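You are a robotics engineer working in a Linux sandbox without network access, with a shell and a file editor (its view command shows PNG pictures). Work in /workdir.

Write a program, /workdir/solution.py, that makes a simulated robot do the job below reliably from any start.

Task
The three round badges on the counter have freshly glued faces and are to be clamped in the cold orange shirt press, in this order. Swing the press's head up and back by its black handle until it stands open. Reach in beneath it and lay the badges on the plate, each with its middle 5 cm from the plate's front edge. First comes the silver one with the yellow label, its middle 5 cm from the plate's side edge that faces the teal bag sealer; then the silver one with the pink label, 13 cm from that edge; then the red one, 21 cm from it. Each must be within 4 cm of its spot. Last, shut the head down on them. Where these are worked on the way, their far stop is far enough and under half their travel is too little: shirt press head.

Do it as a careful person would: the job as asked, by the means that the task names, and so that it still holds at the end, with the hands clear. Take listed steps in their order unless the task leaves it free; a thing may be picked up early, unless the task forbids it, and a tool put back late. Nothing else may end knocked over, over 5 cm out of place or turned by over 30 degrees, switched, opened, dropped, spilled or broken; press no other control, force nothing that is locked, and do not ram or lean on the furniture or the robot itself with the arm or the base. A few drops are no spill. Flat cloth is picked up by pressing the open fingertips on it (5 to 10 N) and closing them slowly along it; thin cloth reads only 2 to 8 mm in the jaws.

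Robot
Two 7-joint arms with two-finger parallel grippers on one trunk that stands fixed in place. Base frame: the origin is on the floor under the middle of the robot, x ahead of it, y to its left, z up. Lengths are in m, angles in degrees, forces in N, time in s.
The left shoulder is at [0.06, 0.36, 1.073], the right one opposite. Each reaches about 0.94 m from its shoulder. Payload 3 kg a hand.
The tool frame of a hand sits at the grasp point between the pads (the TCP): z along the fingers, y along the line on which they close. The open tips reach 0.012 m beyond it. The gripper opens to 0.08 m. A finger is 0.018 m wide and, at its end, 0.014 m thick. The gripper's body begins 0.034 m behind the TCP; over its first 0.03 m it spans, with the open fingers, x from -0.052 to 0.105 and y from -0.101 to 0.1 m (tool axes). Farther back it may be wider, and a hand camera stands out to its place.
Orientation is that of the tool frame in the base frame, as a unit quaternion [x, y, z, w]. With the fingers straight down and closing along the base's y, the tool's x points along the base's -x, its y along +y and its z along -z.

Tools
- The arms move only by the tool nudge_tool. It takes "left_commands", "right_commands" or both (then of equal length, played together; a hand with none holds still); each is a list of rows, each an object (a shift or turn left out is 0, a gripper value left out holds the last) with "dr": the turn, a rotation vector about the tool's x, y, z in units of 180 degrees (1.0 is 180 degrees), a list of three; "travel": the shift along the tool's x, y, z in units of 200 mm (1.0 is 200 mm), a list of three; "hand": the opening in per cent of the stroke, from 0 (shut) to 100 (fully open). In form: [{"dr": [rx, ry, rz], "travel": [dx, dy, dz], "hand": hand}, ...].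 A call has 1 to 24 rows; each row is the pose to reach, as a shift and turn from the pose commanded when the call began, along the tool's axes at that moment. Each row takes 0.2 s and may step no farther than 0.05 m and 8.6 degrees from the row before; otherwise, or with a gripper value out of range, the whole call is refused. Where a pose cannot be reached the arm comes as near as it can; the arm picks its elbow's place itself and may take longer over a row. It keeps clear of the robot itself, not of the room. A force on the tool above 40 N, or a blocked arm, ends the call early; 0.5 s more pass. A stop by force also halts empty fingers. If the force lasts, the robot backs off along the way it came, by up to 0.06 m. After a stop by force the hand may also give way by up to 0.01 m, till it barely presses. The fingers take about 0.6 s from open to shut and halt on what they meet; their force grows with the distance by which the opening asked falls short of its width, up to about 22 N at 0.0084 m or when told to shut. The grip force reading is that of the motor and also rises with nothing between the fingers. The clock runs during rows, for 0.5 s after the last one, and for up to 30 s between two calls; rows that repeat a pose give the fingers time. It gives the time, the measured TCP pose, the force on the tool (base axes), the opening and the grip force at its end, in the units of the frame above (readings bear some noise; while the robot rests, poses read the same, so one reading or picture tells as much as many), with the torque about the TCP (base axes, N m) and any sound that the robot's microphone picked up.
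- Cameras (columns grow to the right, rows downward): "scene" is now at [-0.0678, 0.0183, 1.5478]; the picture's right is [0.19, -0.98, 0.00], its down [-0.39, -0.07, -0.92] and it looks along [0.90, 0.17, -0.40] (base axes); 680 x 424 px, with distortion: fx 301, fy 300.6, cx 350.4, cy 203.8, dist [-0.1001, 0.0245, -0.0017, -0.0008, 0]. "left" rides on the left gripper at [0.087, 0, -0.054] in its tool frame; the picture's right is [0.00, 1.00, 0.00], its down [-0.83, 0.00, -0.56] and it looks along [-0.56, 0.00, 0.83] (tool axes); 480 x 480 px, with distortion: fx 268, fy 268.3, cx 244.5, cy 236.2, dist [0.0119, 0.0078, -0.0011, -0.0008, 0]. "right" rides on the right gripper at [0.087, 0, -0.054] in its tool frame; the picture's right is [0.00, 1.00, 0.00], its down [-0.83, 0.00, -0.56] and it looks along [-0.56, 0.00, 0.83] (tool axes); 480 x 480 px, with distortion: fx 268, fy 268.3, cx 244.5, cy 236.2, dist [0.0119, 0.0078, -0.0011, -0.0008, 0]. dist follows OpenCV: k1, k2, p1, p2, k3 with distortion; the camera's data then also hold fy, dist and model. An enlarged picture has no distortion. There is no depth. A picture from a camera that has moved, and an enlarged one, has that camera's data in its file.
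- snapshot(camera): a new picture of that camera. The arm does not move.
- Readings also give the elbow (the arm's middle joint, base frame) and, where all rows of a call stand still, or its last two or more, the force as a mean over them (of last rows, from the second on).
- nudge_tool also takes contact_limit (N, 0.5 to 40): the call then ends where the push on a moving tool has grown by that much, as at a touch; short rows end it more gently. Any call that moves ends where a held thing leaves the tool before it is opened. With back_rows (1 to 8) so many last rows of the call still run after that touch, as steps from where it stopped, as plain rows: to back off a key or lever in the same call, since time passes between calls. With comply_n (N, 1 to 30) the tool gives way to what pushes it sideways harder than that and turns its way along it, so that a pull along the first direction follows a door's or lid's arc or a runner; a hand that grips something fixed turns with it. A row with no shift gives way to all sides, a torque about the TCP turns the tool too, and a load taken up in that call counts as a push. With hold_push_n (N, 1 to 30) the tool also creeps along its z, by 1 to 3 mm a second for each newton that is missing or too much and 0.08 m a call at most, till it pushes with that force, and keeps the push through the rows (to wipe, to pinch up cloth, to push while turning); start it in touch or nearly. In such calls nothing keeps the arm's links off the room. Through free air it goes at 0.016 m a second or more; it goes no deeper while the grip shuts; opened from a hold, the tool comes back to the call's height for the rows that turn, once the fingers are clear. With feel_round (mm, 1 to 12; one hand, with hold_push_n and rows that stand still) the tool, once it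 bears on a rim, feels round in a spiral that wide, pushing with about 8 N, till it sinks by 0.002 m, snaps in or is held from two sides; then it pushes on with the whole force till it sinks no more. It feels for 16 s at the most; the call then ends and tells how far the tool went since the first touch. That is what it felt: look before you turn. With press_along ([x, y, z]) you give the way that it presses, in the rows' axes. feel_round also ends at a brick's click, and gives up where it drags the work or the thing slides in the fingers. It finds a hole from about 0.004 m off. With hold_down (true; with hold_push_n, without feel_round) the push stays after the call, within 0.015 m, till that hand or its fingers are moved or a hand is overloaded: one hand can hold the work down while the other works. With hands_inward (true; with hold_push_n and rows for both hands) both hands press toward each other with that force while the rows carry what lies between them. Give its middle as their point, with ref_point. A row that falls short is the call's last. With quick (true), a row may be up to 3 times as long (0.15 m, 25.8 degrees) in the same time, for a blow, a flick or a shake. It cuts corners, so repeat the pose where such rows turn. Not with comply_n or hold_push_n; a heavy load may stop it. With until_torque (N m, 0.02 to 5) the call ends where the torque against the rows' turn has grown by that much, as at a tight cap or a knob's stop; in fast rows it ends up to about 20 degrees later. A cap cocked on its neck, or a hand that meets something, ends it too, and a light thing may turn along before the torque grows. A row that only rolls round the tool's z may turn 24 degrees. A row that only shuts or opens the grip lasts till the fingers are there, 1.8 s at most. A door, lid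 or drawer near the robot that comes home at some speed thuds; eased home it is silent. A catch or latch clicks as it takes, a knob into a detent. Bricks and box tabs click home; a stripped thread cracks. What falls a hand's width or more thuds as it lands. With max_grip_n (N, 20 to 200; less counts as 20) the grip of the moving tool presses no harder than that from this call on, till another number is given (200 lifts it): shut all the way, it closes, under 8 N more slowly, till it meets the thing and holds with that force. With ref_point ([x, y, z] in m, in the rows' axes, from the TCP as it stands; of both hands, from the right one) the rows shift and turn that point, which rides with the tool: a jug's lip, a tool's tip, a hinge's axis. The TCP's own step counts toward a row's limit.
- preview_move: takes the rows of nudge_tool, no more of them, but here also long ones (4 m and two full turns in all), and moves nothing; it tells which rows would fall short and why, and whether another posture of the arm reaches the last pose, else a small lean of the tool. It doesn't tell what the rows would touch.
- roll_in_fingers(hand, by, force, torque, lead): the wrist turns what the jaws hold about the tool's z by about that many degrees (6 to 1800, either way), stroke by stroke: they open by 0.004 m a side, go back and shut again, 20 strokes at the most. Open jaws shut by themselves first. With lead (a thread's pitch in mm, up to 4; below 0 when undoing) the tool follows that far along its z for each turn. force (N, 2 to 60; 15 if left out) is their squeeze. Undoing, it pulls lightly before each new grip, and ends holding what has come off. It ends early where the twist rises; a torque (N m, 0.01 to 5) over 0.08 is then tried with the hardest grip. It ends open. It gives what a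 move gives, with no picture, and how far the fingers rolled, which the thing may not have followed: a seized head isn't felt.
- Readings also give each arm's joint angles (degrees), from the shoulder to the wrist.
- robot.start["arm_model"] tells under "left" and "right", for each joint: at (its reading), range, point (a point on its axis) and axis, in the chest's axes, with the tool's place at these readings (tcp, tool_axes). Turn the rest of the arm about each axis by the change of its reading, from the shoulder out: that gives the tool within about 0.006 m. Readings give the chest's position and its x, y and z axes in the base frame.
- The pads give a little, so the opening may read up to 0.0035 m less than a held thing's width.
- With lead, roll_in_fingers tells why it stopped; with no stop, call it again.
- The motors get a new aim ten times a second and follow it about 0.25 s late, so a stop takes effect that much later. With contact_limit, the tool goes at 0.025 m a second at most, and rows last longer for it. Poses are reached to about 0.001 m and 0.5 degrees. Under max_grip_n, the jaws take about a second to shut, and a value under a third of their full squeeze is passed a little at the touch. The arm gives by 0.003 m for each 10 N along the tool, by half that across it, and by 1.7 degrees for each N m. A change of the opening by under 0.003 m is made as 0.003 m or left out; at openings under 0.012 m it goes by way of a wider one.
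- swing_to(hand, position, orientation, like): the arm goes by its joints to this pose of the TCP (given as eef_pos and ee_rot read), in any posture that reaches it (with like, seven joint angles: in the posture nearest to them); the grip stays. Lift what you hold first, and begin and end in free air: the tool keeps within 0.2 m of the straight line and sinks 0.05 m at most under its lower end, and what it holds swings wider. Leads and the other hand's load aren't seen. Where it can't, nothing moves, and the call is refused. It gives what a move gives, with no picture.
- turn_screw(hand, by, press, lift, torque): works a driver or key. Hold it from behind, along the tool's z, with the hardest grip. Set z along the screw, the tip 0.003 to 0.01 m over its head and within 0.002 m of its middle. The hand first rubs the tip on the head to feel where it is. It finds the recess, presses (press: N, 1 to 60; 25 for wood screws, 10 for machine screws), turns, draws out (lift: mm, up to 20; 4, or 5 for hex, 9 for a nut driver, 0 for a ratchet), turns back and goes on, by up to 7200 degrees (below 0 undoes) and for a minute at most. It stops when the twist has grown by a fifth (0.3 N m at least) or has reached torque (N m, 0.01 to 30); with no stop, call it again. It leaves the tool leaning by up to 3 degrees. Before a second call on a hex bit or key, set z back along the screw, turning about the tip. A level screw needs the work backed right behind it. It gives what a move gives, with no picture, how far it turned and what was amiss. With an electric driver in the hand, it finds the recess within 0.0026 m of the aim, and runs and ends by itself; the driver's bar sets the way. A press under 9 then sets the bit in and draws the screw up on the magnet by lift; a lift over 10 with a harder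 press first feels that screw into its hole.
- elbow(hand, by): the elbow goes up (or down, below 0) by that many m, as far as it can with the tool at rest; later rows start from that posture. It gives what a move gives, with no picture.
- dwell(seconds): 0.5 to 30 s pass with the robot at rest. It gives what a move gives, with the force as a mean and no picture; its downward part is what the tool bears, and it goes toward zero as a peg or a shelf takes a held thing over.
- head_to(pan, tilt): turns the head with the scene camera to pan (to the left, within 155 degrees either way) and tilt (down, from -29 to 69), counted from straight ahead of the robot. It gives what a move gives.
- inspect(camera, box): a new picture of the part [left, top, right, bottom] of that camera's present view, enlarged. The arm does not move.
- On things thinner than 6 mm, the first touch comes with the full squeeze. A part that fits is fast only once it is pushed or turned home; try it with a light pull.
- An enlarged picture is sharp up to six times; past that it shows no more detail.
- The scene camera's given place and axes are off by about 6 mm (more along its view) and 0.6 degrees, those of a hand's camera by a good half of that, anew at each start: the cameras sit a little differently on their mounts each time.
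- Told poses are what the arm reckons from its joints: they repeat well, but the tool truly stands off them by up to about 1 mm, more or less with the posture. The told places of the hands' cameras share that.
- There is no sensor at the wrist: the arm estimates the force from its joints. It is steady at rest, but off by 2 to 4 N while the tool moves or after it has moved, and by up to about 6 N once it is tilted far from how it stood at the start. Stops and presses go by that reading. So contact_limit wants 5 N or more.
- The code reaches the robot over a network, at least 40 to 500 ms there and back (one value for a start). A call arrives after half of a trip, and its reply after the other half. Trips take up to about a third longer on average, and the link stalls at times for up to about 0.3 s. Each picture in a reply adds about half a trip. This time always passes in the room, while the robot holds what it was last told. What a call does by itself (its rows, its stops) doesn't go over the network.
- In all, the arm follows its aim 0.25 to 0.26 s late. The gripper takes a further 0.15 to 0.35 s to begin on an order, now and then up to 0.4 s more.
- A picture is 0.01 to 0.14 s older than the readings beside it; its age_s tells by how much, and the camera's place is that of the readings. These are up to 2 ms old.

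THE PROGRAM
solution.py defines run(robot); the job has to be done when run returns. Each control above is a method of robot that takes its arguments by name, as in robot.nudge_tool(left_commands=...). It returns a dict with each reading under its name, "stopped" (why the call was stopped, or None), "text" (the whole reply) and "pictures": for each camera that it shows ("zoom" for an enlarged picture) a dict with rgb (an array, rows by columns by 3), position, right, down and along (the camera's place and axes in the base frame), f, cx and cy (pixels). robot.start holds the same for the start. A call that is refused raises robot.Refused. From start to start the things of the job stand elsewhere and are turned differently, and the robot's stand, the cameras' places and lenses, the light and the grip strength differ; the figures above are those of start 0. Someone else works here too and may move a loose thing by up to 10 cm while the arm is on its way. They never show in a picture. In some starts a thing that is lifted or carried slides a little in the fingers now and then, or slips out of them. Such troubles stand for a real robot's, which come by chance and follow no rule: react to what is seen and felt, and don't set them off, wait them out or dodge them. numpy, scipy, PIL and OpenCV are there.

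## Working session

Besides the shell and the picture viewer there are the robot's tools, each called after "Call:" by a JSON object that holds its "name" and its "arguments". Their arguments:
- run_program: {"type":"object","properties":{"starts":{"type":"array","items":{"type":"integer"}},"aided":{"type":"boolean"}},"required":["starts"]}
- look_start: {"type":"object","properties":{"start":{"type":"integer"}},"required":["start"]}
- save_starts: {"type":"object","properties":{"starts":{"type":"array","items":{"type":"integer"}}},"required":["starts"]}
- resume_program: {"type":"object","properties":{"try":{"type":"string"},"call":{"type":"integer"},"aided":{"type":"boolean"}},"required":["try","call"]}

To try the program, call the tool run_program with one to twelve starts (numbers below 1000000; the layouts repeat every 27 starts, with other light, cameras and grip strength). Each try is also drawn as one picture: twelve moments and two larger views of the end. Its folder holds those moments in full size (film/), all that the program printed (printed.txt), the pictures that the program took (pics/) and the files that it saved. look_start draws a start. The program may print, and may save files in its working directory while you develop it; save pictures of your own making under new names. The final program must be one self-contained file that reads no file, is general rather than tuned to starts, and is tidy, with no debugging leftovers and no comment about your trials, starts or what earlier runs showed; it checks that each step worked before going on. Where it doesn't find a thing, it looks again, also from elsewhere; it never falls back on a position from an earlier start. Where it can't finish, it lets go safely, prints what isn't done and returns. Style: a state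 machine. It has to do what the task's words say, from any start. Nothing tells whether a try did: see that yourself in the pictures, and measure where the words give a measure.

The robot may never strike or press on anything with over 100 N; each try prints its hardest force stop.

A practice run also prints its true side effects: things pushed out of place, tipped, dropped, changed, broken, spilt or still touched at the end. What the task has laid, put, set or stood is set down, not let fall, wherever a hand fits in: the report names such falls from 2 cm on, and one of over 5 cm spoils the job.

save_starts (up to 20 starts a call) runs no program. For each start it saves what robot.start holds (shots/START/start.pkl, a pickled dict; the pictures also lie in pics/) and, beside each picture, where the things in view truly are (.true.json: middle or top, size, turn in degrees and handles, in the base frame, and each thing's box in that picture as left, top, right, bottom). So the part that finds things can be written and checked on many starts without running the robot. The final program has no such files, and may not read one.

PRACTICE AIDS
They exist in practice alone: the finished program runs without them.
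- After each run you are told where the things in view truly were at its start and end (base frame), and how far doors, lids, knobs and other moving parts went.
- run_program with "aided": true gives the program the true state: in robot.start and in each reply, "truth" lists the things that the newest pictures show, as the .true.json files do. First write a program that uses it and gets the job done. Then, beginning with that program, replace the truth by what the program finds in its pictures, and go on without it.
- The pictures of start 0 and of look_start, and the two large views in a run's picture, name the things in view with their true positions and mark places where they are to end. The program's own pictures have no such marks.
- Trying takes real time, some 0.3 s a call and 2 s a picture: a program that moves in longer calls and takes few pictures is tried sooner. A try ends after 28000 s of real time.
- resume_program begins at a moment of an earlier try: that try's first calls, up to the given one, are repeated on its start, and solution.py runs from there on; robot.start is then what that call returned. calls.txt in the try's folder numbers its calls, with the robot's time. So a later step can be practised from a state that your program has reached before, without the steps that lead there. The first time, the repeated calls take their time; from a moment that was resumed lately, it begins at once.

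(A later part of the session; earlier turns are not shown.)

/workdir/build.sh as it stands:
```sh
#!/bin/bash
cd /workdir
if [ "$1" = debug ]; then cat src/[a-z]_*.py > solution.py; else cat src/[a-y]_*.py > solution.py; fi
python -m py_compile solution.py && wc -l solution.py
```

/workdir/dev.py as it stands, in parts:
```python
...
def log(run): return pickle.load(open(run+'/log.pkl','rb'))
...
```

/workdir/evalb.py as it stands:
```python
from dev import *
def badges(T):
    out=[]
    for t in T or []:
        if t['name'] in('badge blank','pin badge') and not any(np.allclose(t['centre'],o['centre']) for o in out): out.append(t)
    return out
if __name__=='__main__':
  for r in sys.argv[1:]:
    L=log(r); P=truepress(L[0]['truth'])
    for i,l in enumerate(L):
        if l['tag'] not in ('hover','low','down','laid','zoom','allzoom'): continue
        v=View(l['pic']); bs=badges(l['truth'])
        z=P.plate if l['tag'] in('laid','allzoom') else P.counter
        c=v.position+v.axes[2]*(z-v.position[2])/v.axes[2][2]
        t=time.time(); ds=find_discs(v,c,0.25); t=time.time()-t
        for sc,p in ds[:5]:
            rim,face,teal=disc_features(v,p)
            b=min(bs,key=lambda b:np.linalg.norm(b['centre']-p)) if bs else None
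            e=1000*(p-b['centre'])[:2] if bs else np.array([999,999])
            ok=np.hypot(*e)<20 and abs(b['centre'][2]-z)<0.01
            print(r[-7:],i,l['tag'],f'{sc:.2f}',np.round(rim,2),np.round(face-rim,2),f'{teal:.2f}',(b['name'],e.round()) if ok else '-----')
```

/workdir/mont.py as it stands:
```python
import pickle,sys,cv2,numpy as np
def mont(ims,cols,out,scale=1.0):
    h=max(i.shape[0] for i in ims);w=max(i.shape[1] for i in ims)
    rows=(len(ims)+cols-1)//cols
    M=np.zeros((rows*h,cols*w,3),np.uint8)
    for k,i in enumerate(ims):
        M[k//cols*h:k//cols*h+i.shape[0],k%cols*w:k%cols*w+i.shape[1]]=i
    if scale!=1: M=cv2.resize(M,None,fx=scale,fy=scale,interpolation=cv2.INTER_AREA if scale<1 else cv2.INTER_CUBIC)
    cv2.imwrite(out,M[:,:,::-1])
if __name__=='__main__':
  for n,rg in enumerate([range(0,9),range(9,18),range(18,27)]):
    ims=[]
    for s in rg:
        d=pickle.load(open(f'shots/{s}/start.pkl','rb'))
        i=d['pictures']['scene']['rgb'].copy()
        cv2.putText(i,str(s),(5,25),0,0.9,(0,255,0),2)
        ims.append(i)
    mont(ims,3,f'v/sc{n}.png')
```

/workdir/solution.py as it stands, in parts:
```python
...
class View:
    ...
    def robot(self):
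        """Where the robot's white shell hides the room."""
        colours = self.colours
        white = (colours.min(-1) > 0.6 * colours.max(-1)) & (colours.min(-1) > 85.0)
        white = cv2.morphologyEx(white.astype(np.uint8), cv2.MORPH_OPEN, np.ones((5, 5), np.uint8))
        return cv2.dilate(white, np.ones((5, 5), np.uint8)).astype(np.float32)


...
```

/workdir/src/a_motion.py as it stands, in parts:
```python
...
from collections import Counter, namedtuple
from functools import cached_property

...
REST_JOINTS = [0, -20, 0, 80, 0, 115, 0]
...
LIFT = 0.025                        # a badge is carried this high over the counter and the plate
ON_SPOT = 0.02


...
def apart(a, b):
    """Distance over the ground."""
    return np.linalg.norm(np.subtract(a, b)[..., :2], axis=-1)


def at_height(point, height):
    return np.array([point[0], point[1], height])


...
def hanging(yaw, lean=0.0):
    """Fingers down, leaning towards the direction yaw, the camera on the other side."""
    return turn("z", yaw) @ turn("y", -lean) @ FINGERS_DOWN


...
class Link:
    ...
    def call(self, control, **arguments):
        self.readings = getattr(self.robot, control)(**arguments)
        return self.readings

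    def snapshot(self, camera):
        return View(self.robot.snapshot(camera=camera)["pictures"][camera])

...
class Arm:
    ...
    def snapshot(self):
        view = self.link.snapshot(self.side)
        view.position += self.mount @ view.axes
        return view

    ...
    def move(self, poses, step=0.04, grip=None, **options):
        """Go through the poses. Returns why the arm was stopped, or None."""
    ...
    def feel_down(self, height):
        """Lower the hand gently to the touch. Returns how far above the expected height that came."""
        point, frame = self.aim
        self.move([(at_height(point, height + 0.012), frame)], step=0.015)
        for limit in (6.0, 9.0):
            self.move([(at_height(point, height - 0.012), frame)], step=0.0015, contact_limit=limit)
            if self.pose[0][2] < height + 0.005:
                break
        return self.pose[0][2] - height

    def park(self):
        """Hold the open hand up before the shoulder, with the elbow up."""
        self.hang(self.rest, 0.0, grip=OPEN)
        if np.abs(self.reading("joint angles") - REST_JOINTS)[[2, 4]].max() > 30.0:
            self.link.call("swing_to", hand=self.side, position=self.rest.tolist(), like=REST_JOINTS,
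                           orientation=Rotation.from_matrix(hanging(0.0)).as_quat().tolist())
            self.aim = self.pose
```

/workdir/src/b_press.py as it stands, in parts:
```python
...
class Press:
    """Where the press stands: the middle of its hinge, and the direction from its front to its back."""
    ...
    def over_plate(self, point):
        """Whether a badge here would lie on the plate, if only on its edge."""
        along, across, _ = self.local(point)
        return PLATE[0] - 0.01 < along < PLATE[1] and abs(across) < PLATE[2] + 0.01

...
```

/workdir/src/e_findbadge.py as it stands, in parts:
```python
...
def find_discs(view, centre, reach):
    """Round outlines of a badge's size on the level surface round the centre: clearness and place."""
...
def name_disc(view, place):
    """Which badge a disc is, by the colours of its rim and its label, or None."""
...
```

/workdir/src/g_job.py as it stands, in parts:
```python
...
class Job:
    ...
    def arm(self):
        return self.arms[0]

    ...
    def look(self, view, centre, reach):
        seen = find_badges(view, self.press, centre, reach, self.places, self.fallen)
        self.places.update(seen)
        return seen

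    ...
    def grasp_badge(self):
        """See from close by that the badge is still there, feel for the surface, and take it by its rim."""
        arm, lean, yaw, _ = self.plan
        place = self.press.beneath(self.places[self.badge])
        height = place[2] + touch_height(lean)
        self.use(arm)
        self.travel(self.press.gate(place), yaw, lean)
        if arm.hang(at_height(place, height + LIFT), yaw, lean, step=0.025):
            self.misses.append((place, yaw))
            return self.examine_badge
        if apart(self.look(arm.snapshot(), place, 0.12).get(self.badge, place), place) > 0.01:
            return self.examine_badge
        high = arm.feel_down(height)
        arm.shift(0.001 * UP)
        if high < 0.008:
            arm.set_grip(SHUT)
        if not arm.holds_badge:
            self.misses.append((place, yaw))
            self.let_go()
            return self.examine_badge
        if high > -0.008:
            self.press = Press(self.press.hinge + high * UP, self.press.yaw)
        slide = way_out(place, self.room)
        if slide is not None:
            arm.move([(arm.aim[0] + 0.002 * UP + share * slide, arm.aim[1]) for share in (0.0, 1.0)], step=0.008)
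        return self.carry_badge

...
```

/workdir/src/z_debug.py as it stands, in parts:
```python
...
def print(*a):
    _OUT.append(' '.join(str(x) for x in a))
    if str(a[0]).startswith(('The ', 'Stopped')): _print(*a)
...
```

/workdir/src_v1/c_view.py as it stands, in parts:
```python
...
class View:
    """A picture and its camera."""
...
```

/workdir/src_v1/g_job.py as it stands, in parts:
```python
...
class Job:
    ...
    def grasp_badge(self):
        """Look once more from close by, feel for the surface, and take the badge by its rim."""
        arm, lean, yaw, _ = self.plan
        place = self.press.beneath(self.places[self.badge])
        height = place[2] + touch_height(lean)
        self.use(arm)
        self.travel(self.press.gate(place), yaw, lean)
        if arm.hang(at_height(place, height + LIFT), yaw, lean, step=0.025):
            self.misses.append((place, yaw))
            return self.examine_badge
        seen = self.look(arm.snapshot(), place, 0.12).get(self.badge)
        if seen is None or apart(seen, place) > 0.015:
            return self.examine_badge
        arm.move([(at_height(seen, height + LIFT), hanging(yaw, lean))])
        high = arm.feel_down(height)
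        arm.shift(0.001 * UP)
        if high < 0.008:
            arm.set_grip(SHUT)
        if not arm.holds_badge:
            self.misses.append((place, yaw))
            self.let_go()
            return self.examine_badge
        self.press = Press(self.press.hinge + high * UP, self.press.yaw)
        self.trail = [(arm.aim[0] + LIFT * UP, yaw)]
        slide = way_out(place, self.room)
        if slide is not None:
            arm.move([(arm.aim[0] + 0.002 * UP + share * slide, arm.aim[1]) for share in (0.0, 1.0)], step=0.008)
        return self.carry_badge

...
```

Call:
{"name": "run_program", "arguments": {"starts": [150,164,174,188], "aided": true}}

```text
start 150: the program ran to its end; ended at 536 s after 264 calls; force stops 17, the hardest at 48 N; side effects: none; picture: runs/022_start150/film.png
truly, at the start (base frame, m): shirt press head middle [0.762, -0.135, 0.979], turned to -0.0 degrees (shut 0.0, open 55.0); badge blank middle [0.725, 0.296, 0.883], turned -165.0 degrees; shirt press platen top [0.748, -0.135, 0.955], turned -90.0 degrees; badge blank middle [0.736, 0.417, 0.883], turned 164.0 degrees; pin badge middle [0.591, 0.58, 0.883], turned -27.0 degrees
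truly, at the end (base frame, m): shirt press head middle [0.762, -0.135, 0.982], turned to 0.7 degrees (shut 0.0, open 55.0); badge blank middle [0.618, 0.005, 0.958], turned 147.0 degrees; shirt press platen top [0.748, -0.135, 0.955], turned -90.0 degrees; badge blank middle [0.615, -0.074, 0.958], turned 113.0 degrees; pin badge middle [0.616, -0.156, 0.958], turned -107.0 degrees
truly, parts that move: shirt press head turns from 0 (shut) to 55 (open) degrees: -0 at the start, -0 to 55 on the way, 0.7 at the end; shirt press heat knob turns from 0 (shut) to 120 (open) degrees: 0 at the start, 0 to 0 on the way, 0 at the end; shirt press power switch turns from -7 (shut) to 7 (open) degrees: -7 at the start, -7 to -7 on the way, -7 at the end; bag sealer timer knob turns from 0 (shut) to 270 (open) degrees: -0 at the start, -0 to -0 on the way, -0 at the end; bag sealer power switch turns from -7 (shut) to 7 (open) degrees: -7 at the start, -7 to -7 on the way, -7 at the end; bag sealer bar turns from 0 (shut) to 20 (open) degrees: -0 at the start, -0 to -0 on the way, -0 at the end; badge press lever turns from 0 (shut) to 53 (open) degrees: -0 at the start, -0 to -0 on the way, -0 at the end; packing counter first bay top drawer slides from 0 (shut) to 381 (open) mm: 0 at the start, 0 to 0 on the way, 0 at the end
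The harness forces half opening
The harness forces hand search
The harness forces put back
The harness forces pink off its spot
The pink badge is off its spot.
The harness forces half shutting
The three badges are clamped in the press.

start 164: the program ran to its end; ended at 425 s after 219 calls; force stops 2, the hardest at 45 N; side effects: none; picture: runs/022_start164/film.png
truly, at the start (base frame, m): shirt press head middle [0.762, -0.285, 0.979], turned to -0.0 degrees (shut 0.0, open 55.0); badge blank middle [0.695, 0.002, 0.883], turned 55.0 degrees; badge blank middle [0.696, 0.16, 0.883], turned 73.0 degrees; pin badge middle [0.575, 0.276, 0.883], turned 40.0 degrees
truly, at the end (base frame, m): shirt press head middle [0.841, -0.285, 1.175], turned to 54.3 degrees (shut 0.0, open 55.0); badge blank middle [0.695, 0.002, 0.883], turned 55.0 degrees; shirt press platen top [0.748, -0.285, 0.955], turned -90.0 degrees; badge blank middle [0.696, 0.16, 0.883], turned 73.0 degrees; pin badge middle [0.575, 0.276, 0.883], turned 40.0 degrees
truly, parts that move: shirt press head turns from 0 (shut) to 55 (open) degrees: -0 at the start, -0 to 55 on the way, 54.3 at the end; shirt press heat knob turns from 0 (shut) to 120 (open) degrees: 0 at the start, 0 to 0 on the way, 0 at the end; shirt press power switch turns from -7 (shut) to 7 (open) degrees: -7 at the start, -7 to -7 on the way, -7 at the end; bag sealer timer knob turns from 0 (shut) to 270 (open) degrees: -0 at the start, -0 to -0 on the way, -0 at the end; bag sealer power switch turns from -7 (shut) to 7 (open) degrees: -7 at the start, -7 to -7 on the way, -7 at the end; bag sealer bar turns from 0 (shut) to 20 (open) degrees: -0 at the start, -0 to -0 on the way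, -0 at the end
The harness forces half opening
The harness forces hand search
Stopped: the step 'examine_badge' keeps failing. Not done: lay the yellow badge, lay the pink badge, lay the red badge, shut the press.

start 174: the program ran to its end; ended at 570 s after 310 calls; force stops 19, the hardest at 50 N; side effects: none; picture: runs/022_start174/film.png
truly, at the start (base frame, m): shirt press head middle [0.373, -0.705, 0.979], turned to -0.0 degrees (shut 0.0, open 55.0); badge blank middle [0.676, -0.075, 0.883], turned 134.0 degrees; shirt press platen top [0.363, -0.695, 0.955], turned -135.0 degrees; badge blank middle [0.697, -0.174, 0.883], turned -28.0 degrees; pin badge middle [0.807, -0.085, 0.883], turned 102.0 degrees
truly, at the end (base frame, m): shirt press head middle [0.43, -0.762, 1.177], turned to 54.9 degrees (shut 0.0, open 55.0); badge blank middle [0.374, -0.505, 0.958], turned 58.0 degrees; shirt press platen top [0.363, -0.695, 0.955], turned -135.0 degrees; badge blank middle [0.35, -0.59, 0.958], turned -23.0 degrees; pin badge middle [0.255, -0.619, 0.958], turned -20.0 degrees
truly, parts that move: shirt press head turns from 0 (shut) to 55 (open) degrees: -0 at the start, -0 to 55 on the way, 54.9 at the end; shirt press heat knob turns from 0 (shut) to 120 (open) degrees: 0 at the start, 0 to 0 on the way, 0 at the end; shirt press power switch turns from -7 (shut) to 7 (open) degrees: -7 at the start, -7 to -7 on the way, -7 at the end; bag sealer timer knob turns from 0 (shut) to 270 (open) degrees: -0 at the start, -0 to -0 on the way, -0 at the end; bag sealer power switch turns from -7 (shut) to 7 (open) degrees: -7 at the start, -7 to -7 on the way, -7 at the end; bag sealer bar turns from 0 (shut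) to 20 (open) degrees: -0 at the start, -0 to -0 on the way, -0 at the end; badge press lever turns from 0 (shut) to 53 (open) degrees: -0 at the start, -0 to -0 on the way, -0 at the end; packing counter first bay top drawer slides from 0 (shut) to 381 (open) mm: 0 at the start, 0 to 0 on the way, 0 at the end
The harness forces half opening
The harness forces hand search
The harness forces put back
The harness forces pink off its spot
The pink badge is off its spot.
Stopped: the step 'examine_badge' keeps failing. Not done: lay the pink badge, lay the red badge, shut the press.

start 188: the program ran to its end; ended at 381 s after 241 calls; force stops 8, the hardest at 47 N; side effects: none; picture: runs/022_start188/film.png
truly, at the start (base frame, m): shirt press head middle [0.444, -0.634, 0.979], turned to -0.0 degrees (shut 0.0, open 55.0); badge blank middle [0.708, -0.336, 0.883], turned -119.0 degrees; shirt press platen top [0.434, -0.624, 0.955], turned -135.0 degrees; badge blank middle [0.823, -0.227, 0.883], turned -22.0 degrees; pin badge middle [0.773, -0.082, 0.883], turned 45.0 degrees
truly, at the end (base frame, m): shirt press head middle [0.443, -0.634, 0.982], turned to 0.7 degrees (shut 0.0, open 55.0); badge blank middle [0.441, -0.432, 0.958], turned -131.0 degrees; shirt press platen top [0.434, -0.624, 0.955], turned -135.0 degrees; badge blank middle [0.383, -0.489, 0.958], turned -16.0 degrees; pin badge middle [0.327, -0.545, 0.958], turned 46.0 degrees
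truly, parts that move: shirt press head turns from 0 (shut) to 55 (open) degrees: -0 at the start, -0 to 55 on the way, 0.7 at the end; shirt press heat knob turns from 0 (shut) to 120 (open) degrees: 0 at the start, 0 to 0 on the way, 0 at the end; shirt press power switch turns from -7 (shut) to 7 (open) degrees: -7 at the start, -7 to -7 on the way, -7 at the end; bag sealer timer knob turns from 0 (shut) to 270 (open) degrees: -0 at the start, -0 to -0 on the way, -0 at the end; bag sealer power switch turns from -7 (shut) to 7 (open) degrees: -7 at the start, -7 to -7 on the way, -7 at the end; bag sealer bar turns from 0 (shut) to 20 (open) degrees: -0 at the start, -0 to -0 on the way, -0 at the end; badge press lever turns from 0 (shut) to 53 (open) degrees: -0 at the start, -0 to -0 on the way, -0 at the end
The harness forces half opening
The harness forces hand search
The harness forces put back
The harness forces pink off its spot
The pink badge is off its spot.
The harness forces half shutting
The three badges are clamped in the press.
```

```bash
cd /workdir && sed -n 1,32p runs/022_start164/debug.txt | cut -c1-220; echo ======; sed -n '/is off its spot/,$p' runs/022_start174/debug.txt | head -14 | cut -c1-220; cat > t15.py <<'E'
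from dev import *
from evalb import badges
ims=[]
for n,rng in ((164,range(-6,0)),(174,range(-6,0))):
    L=log(f'runs/022_start{n}')
    for i in rng:
        l=L[i]; v=View(l['pic']); P=Press(*l['press']); c=l['cam']
        print(n,i,l['tag'],c,[b['centre'] for b in badges(l['truth'])][:3])
        if c not in ('left','right'): continue
        p=np.array(l['readings'][c+'_eef_pos']); print('     tcp',p)
        for lev in (P.counter,P.plate):
            for s,q in find_discs(v,at_height(p,lev),0.2):
                if P.over_plate(q)==(lev==P.plate): print('       ',round(s,2),q.round(3),name_disc(v,q))
        if i>=-3: ims.append(v.rgb)
mont(ims,3,'v/a.png',0.9)
E
python t15.py
```

```text
0.0 find_press yellow #0
    press [ 0.97  -0.275  1.02 ] 0.0 bar [ 0.595 -0.275  1.073]
5.3 measure_press yellow #0
    press [ 0.9935 -0.2851  0.9992] 0.42 bar [ 0.6185 -0.2878  1.0522]
7.5 open_press yellow #1
The harness forces half opening
    seen 2.5
    angle 0.0
64.4 measure_press yellow #2
    press [ 0.9942 -0.2851  1.0086] 0.4 bar [ 0.6192 -0.2877  1.0616]
66.8 open_press yellow #3
    raised 54.42 89.4 [0.006 0.    0.   ]
    seen 52.75
    angle 54.42
108.4 search_badge yellow #4
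The harness forces hand search
111.5 examine_badge yellow #5
    at [ 0.689 -0.001  0.889] right lean 0.0 twists -90 0 room [0.106 0.071] slide None
    width 0.0801 examine_badge
119.9 examine_badge yellow #7
    at [ 0.689 -0.001  0.889] right lean 0.0 twists -90 0 room [0.107 0.077] slide None
    width 0.0801 examine_badge
132.2 examine_badge yellow #9
    at [ 0.689 -0.001  0.889] right lean 0.0 twists -90 0 room [0.107 0.075] slide None
    width 0.0801 examine_badge
144.6 examine_badge yellow #11
    at [ 0.689 -0.001  0.889] right lean 0.0 twists -90 0 room [0.107 0.077] slide None
    width 0.0801 examine_badge
156.9 examine_badge yellow #13
    at [ 0.689 -0.     0.889] right lean 0.0 twists -90 0 room [0.106 0.077] slide None
    width 0.0801 examine_badge
169.2 examine_badge yellow #15
======
The pink badge is off its spot.
    off {'pink': [32.0, -23.0], 'red': [-2.0, 5.0], 'yellow': [-2.0, -0.0]}
340.4 examine_badge pink #22
    at [ 0.345 -0.583  0.963] right lean 0.0 twists 75 55 room [0.038 0.09 ] slide None
    width 0.0799 examine_badge
347.5 examine_badge pink #24
    at [ 0.344 -0.584  0.963] right lean 0.0 twists 80 55 room [0.041 0.087] slide None
    width 0.0799 examine_badge
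358.9 examine_badge pink #26
    at [ 0.344 -0.584  0.963] right lean 0.0 twists 80 55 room [0.041 0.087] slide None
    width 0.0799 examine_badge
370.6 examine_badge pink #28
    at [ 0.344 -0.583  0.963] right lean 0.0 twists -80 55 room [0.074 0.041] slide None
    width 0.0799 examine_badge
164 -6 examine_badge right [[0.695, 0.002, 0.883], [0.696, 0.16, 0.883], [0.575, 0.276, 0.883]]
     tcp [ 0.6148 -0.0007  1.0584]
        0.88 [ 0.687 -0.002  0.889] yellow
        0.87 [0.687 0.149 0.889] pink
164 -5 grasp_badge right [[0.695, 0.002, 0.883], [0.696, 0.16, 0.883], [0.575, 0.276, 0.883]]
     tcp [ 0.6905 -0.0013  0.9267]
        0.63 [0.69  0.012 0.889] yellow
164 -4 examine_badge right [[0.695, 0.002, 0.883], [0.696, 0.16, 0.883], [0.575, 0.276, 0.883]]
     tcp [ 0.6146 -0.0006  1.0582]
        0.88 [ 0.687 -0.002  0.889] yellow
        0.87 [0.687 0.149 0.889] pink
164 -3 grasp_badge right [[0.695, 0.002, 0.883], [0.696, 0.16, 0.883], [0.575, 0.276, 0.883]]
     tcp [ 0.689  -0.0008  0.9259]
        0.63 [0.69  0.012 0.889] yellow
164 -2 examine_badge right [[0.695, 0.002, 0.883], [0.696, 0.16, 0.883], [0.575, 0.276, 0.883]]
     tcp [ 0.6144 -0.0004  1.0582]
        0.88 [ 0.686 -0.001  0.889] yellow
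        0.87 [0.686 0.15  0.889] pink
164 -1 grasp_badge right [[0.695, 0.002, 0.883], [0.696, 0.16, 0.883], [0.575, 0.276, 0.883]]
     tcp [ 0.6897 -0.0004  0.9263]
        0.65 [0.69  0.012 0.889] yellow
174 -6 examine_badge right [[0.374, -0.505, 0.958], [0.35, -0.59, 0.958], [0.255, -0.619, 0.958]]
     tcp [ 0.3077 -0.5638  1.0581]
        0.94 [ 0.251 -0.618  0.963] red
        0.75 [ 0.344 -0.59   0.963] pink
        0.82 [ 0.368 -0.508  0.963] yellow
174 -5 grasp_badge right [[0.374, -0.505, 0.958], [0.35, -0.59, 0.958], [0.255, -0.619, 0.958]]
     tcp [ 0.3447 -0.5843  1.0003]
        0.44 [ 0.46  -0.391  0.888] None
        0.48 [ 0.256 -0.624  0.963] red
        0.78 [ 0.349 -0.596  0.963] pink
        0.65 [ 0.372 -0.513  0.963] yellow
174 -4 examine_badge right [[0.374, -0.505, 0.958], [0.35, -0.59, 0.958], [0.255, -0.619, 0.958]]
     tcp [ 0.3081 -0.5632  1.059 ]
        0.94 [ 0.25  -0.618  0.963] red
        0.76 [ 0.343 -0.59   0.963] pink
        0.8 [ 0.367 -0.507  0.963] yellow
174 -3 grasp_badge right [[0.374, -0.505, 0.958], [0.35, -0.59, 0.958], [0.255, -0.619, 0.958]]
     tcp [ 0.3436 -0.5846  1.0011]
        0.52 [ 0.257 -0.625  0.963] red
        0.77 [ 0.35  -0.596  0.963] pink
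        0.73 [ 0.373 -0.514  0.963] yellow
174 -2 examine_badge right [[0.374, -0.505, 0.958], [0.35, -0.59, 0.958], [0.255, -0.619, 0.958]]
     tcp [ 0.3081 -0.5641  1.0583]
        0.95 [ 0.251 -0.618  0.963] red
        0.76 [ 0.344 -0.59   0.963] pink
        0.81 [ 0.368 -0.507  0.963] yellow
174 -1 grasp_badge right [[0.374, -0.505, 0.958], [0.35, -0.59, 0.958], [0.255, -0.619, 0.958]]
     tcp [ 0.3434 -0.5829  0.9998]
        0.58 [ 0.257 -0.612  0.963] None
        0.76 [ 0.348 -0.584  0.963] None
        0.51 [ 0.372 -0.502  0.963] yellow
```

View /workdir/v/a.png

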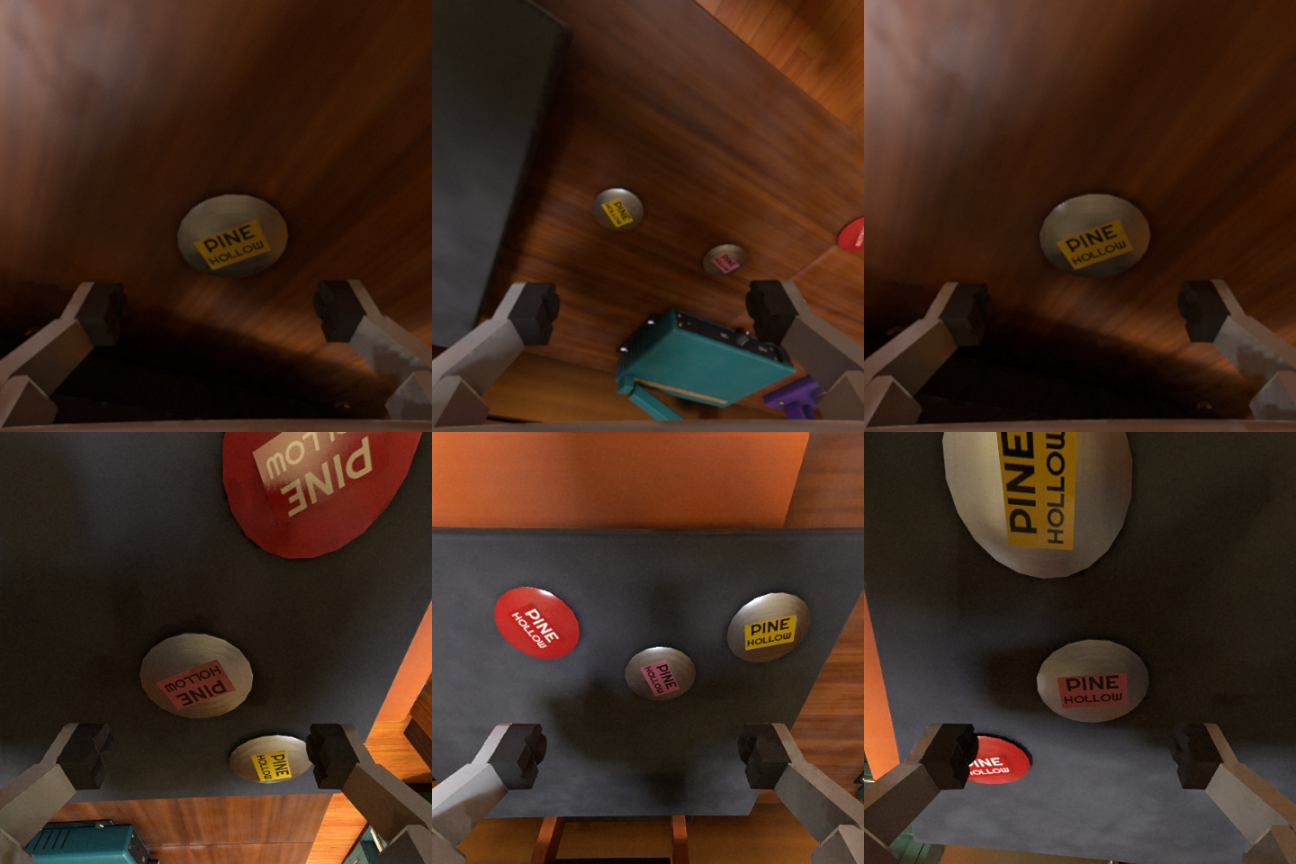

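```bash
cd /workdir && python - <<'E'
def sub(f,a,b):
    s=open(f).read(); assert s.count(a)==1,(f,a,s.count(a)); open(f,'w').write(s.replace(a,b))
f='src/g_job.py'
sub(f,'''        if apart(self.look(arm.snapshot(), place, 0.12).get(self.badge, place), place) > 0.01:
            return self.examine_badge
        high = arm.feel_down(height)
''','''        seen = self.look(arm.snapshot(), place, 0.12).get(self.badge, place)
        if apart(seen, place) > 0.025:
            return self.examine_badge
        arm.move([(at_height((seen + place) / 2.0, height + LIFT), hanging(yaw, lean))])
        high = arm.feel_down(height)
''')
sub(f,"        if high > -0.008:\n","        if high > 0.002 - FEEL_DEPTH:\n")
sub(f,"See from close by that the badge is still there, feel for the surface, and take it by its rim.","Look once more from close by, feel for the surface, and take the badge by its rim.")
sub('src/a_motion.py',"at_height(point, height - 0.012), frame)], step=0.0015","at_height(point, height - FEEL_DEPTH), frame)], step=0.0015")
sub('src/a_motion.py',"ON_SPOT = 0.02\n","FEEL_DEPTH = 0.018                  # a surface is felt for this far below where it should be\nON_SPOT = 0.02\n")
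E
cat >> fault_paths.py <<'E'
E
./build.sh debug && cat fault_paths.py >> solution.py
```

```text
1202 solution.py
```

Call:
{"name": "run_program", "arguments": {"starts": [164,174,170], "aided": true}}

```text
start 164: the program ran to its end; ended at 397 s after 245 calls; force stops 5, the hardest at 43 N; side effects: none; picture: runs/023_start164/film.png
truly, at the start (base frame, m): shirt press head middle [0.762, -0.285, 0.979], turned to -0.0 degrees (shut 0.0, open 55.0); badge blank middle [0.695, 0.002, 0.883], turned 55.0 degrees; badge blank middle [0.696, 0.16, 0.883], turned 73.0 degrees; pin badge middle [0.575, 0.276, 0.883], turned 40.0 degrees
truly, at the end (base frame, m): shirt press head middle [0.762, -0.285, 0.982], turned to 0.7 degrees (shut 0.0, open 55.0); badge blank middle [0.615, -0.148, 0.958], turned 129.0 degrees; shirt press platen top [0.748, -0.285, 0.955], turned -90.0 degrees; badge blank middle [0.616, -0.226, 0.958], turned 84.0 degrees; pin badge middle [0.617, -0.306, 0.958], turned 50.0 degrees
truly, parts that move: shirt press head turns from 0 (shut) to 55 (open) degrees: -0 at the start, -0 to 55 on the way, 0.7 at the end; shirt press heat knob turns from 0 (shut) to 120 (open) degrees: 0 at the start, 0 to 0 on the way, 0 at the end; shirt press power switch turns from -7 (shut) to 7 (open) degrees: -7 at the start, -7 to -7 on the way, -7 at the end; bag sealer timer knob turns from 0 (shut) to 270 (open) degrees: -0 at the start, -0 to -0 on the way, -0 at the end; bag sealer power switch turns from -7 (shut) to 7 (open) degrees: -7 at the start, -7 to -7 on the way, -7 at the end; bag sealer bar turns from 0 (shut) to 20 (open) degrees: -0 at the start, -0 to -0 on the way, -0 at the end; badge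 press lever turns from 0 (shut) to 53 (open) degrees: -0 at the start, -0 to -0 on the way, -0 at the end
The harness forces half opening
The harness forces hand search
The harness forces put back
The harness forces pink off its spot
The pink badge is off its spot.
The harness forces half shutting
The three badges are clamped in the press.

start 174: the program ran to its end; ended at 473 s after 263 calls; force stops 32, the hardest at 48 N; side effects: none; picture: runs/023_start174/film.png
truly, at the start (base frame, m): shirt press head middle [0.373, -0.705, 0.979], turned to -0.0 degrees (shut 0.0, open 55.0); badge blank middle [0.676, -0.075, 0.883], turned 134.0 degrees; shirt press platen top [0.363, -0.695, 0.955], turned -135.0 degrees; badge blank middle [0.697, -0.174, 0.883], turned -28.0 degrees; pin badge middle [0.807, -0.085, 0.883], turned 102.0 degrees
truly, at the end (base frame, m): shirt press head middle [0.373, -0.705, 0.982], turned to 0.7 degrees (shut 0.0, open 55.0); badge blank middle [0.371, -0.504, 0.958], turned 59.0 degrees; shirt press platen top [0.363, -0.695, 0.955], turned -135.0 degrees; badge blank middle [0.31, -0.561, 0.958], turned -52.0 degrees; pin badge middle [0.256, -0.617, 0.958], turned -21.0 degrees
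truly, parts that move: shirt press head turns from 0 (shut) to 55 (open) degrees: -0 at the start, -0 to 55 on the way, 0.7 at the end; shirt press heat knob turns from 0 (shut) to 120 (open) degrees: 0 at the start, 0 to 0 on the way, 0 at the end; shirt press power switch turns from -7 (shut) to 7 (open) degrees: -7 at the start, -7 to -7 on the way, -7 at the end; bag sealer timer knob turns from 0 (shut) to 270 (open) degrees: -0 at the start, -0 to -0 on the way, -0 at the end; bag sealer power switch turns from -7 (shut) to 7 (open) degrees: -7 at the start, -7 to -7 on the way, -7 at the end; bag sealer bar turns from 0 (shut) to 20 (open) degrees: -0 at the start, -0 to -0 on the way, -0 at the end; badge press lever turns from 0 (shut) to 53 (open) degrees: -0 at the start, -0 to -0 on the way, -0 at the end; kitchen scale tare button slides from 0 (shut) to 2 (open) mm: -0 at the start, -0 to -0 on the way, -0 at the end
The harness forces half opening
The harness forces hand search
The harness forces put back
The harness forces pink off its spot
The pink badge is off its spot.
The harness forces half shutting
The three badges are clamped in the press.

start 170: the program ran to its end; ended at 508 s after 272 calls; force stops 23, the hardest at 47 N; side effects: none; picture: runs/023_start170/film.png
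truly, at the start (base frame, m): shirt press head middle [0.762, -0.235, 0.979], turned to -0.0 degrees (shut 0.0, open 55.0); badge blank middle [0.673, 0.309, 0.883], turned -81.0 degrees; badge blank middle [0.764, 0.149, 0.883], turned -41.0 degrees; pin badge middle [0.582, 0.328, 0.883], turned -31.0 degrees
truly, at the end (base frame, m): shirt press head middle [0.762, -0.235, 0.982], turned to 0.7 degrees (shut 0.0, open 55.0); badge blank middle [0.618, -0.095, 0.958], turned -114.0 degrees; shirt press platen top [0.748, -0.235, 0.955], turned -90.0 degrees; badge blank middle [0.616, -0.175, 0.958], turned -81.0 degrees; pin badge middle [0.616, -0.252, 0.958], turned -81.0 degrees
truly, parts that move: shirt press head turns from 0 (shut) to 55 (open) degrees: -0 at the start, -0 to 55 on the way, 0.7 at the end; shirt press heat knob turns from 0 (shut) to 120 (open) degrees: 0 at the start, 0 to 0 on the way, 0 at the end; shirt press power switch turns from -7 (shut) to 7 (open) degrees: -7 at the start, -7 to -7 on the way, -7 at the end; bag sealer timer knob turns from 0 (shut) to 270 (open) degrees: -0 at the start, -0 to -0 on the way, -0 at the end; bag sealer power switch turns from -7 (shut) to 7 (open) degrees: -7 at the start, -7 to -7 on the way, -7 at the end; bag sealer bar turns from 0 (shut) to 20 (open) degrees: -0 at the start, -0 to -0 on the way, -0 at the end; badge press lever turns from 0 (shut) to 53 (open) degrees: -0 at the start, -0 to -0 on the way, -0 at the end
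The harness forces half opening
The harness forces hand search
The harness forces put back
The harness forces pink off its spot
The pink badge is off its spot.
The harness forces half shutting
The three badges are clamped in the press.
```

```bash
cd /workdir && python - <<'E'
def sub(f,a,b):
    s=open(f).read(); assert s.count(a)==1,(f,a,s.count(a)); open(f,'w').write(s.replace(a,b))
f='src/a_motion.py'
sub(f,"from functools import","from contextlib import suppress\nfrom functools import")
sub(f,'''            self.link.call("swing_to", hand=self.side, position=self.rest.tolist(), like=REST_JOINTS,
                           orientation=Rotation.from_matrix(hanging(0.0)).as_quat().tolist())
''','''            with suppress(self.link.robot.Refused):
                self.link.call("swing_to", hand=self.side, position=self.rest.tolist(), like=REST_JOINTS,
                               orientation=Rotation.from_matrix(hanging(0.0)).as_quat().tolist())
''')
E
./build.sh; python -m pyflakes solution.py 2>&1 | head; awk 'length>120{print FILENAME": "FNR" "length}' solution.py; grep -n -i -E "harness|truth|open\(|pickle|debug|_Spy|start [0-9]|trial|earlier run" solution.py; python - <<'E'
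import ast,re,collections
s=open('/workdir/solution.py').read(); t=ast.parse(s)
words=collections.Counter(re.findall(r'[A-Za-z_]\w*',s))
names={n.name for n in ast.walk(t) if isinstance(n,(ast.FunctionDef,ast.ClassDef))}|{n.id for n in ast.walk(t) if isinstance(n,ast.Name) and isinstance(n.ctx,ast.Store)}|{n.attr for n in ast.walk(t) if isinstance(n,ast.Attribute) and isinstance(n.ctx,ast.Store)}
print('used once:',[n for n in names if words[n]<2])
E
md5sum solution.py
```

```text
1141 solution.py
python3.13: No module named pyflakes
610:        def misses(trial):
611:            shown = view.project(Press(trial[:3], trial[3]).place(points[good]))
used once: []
a65eabaf972685d7083b844acf1a70ce  solution.py
```

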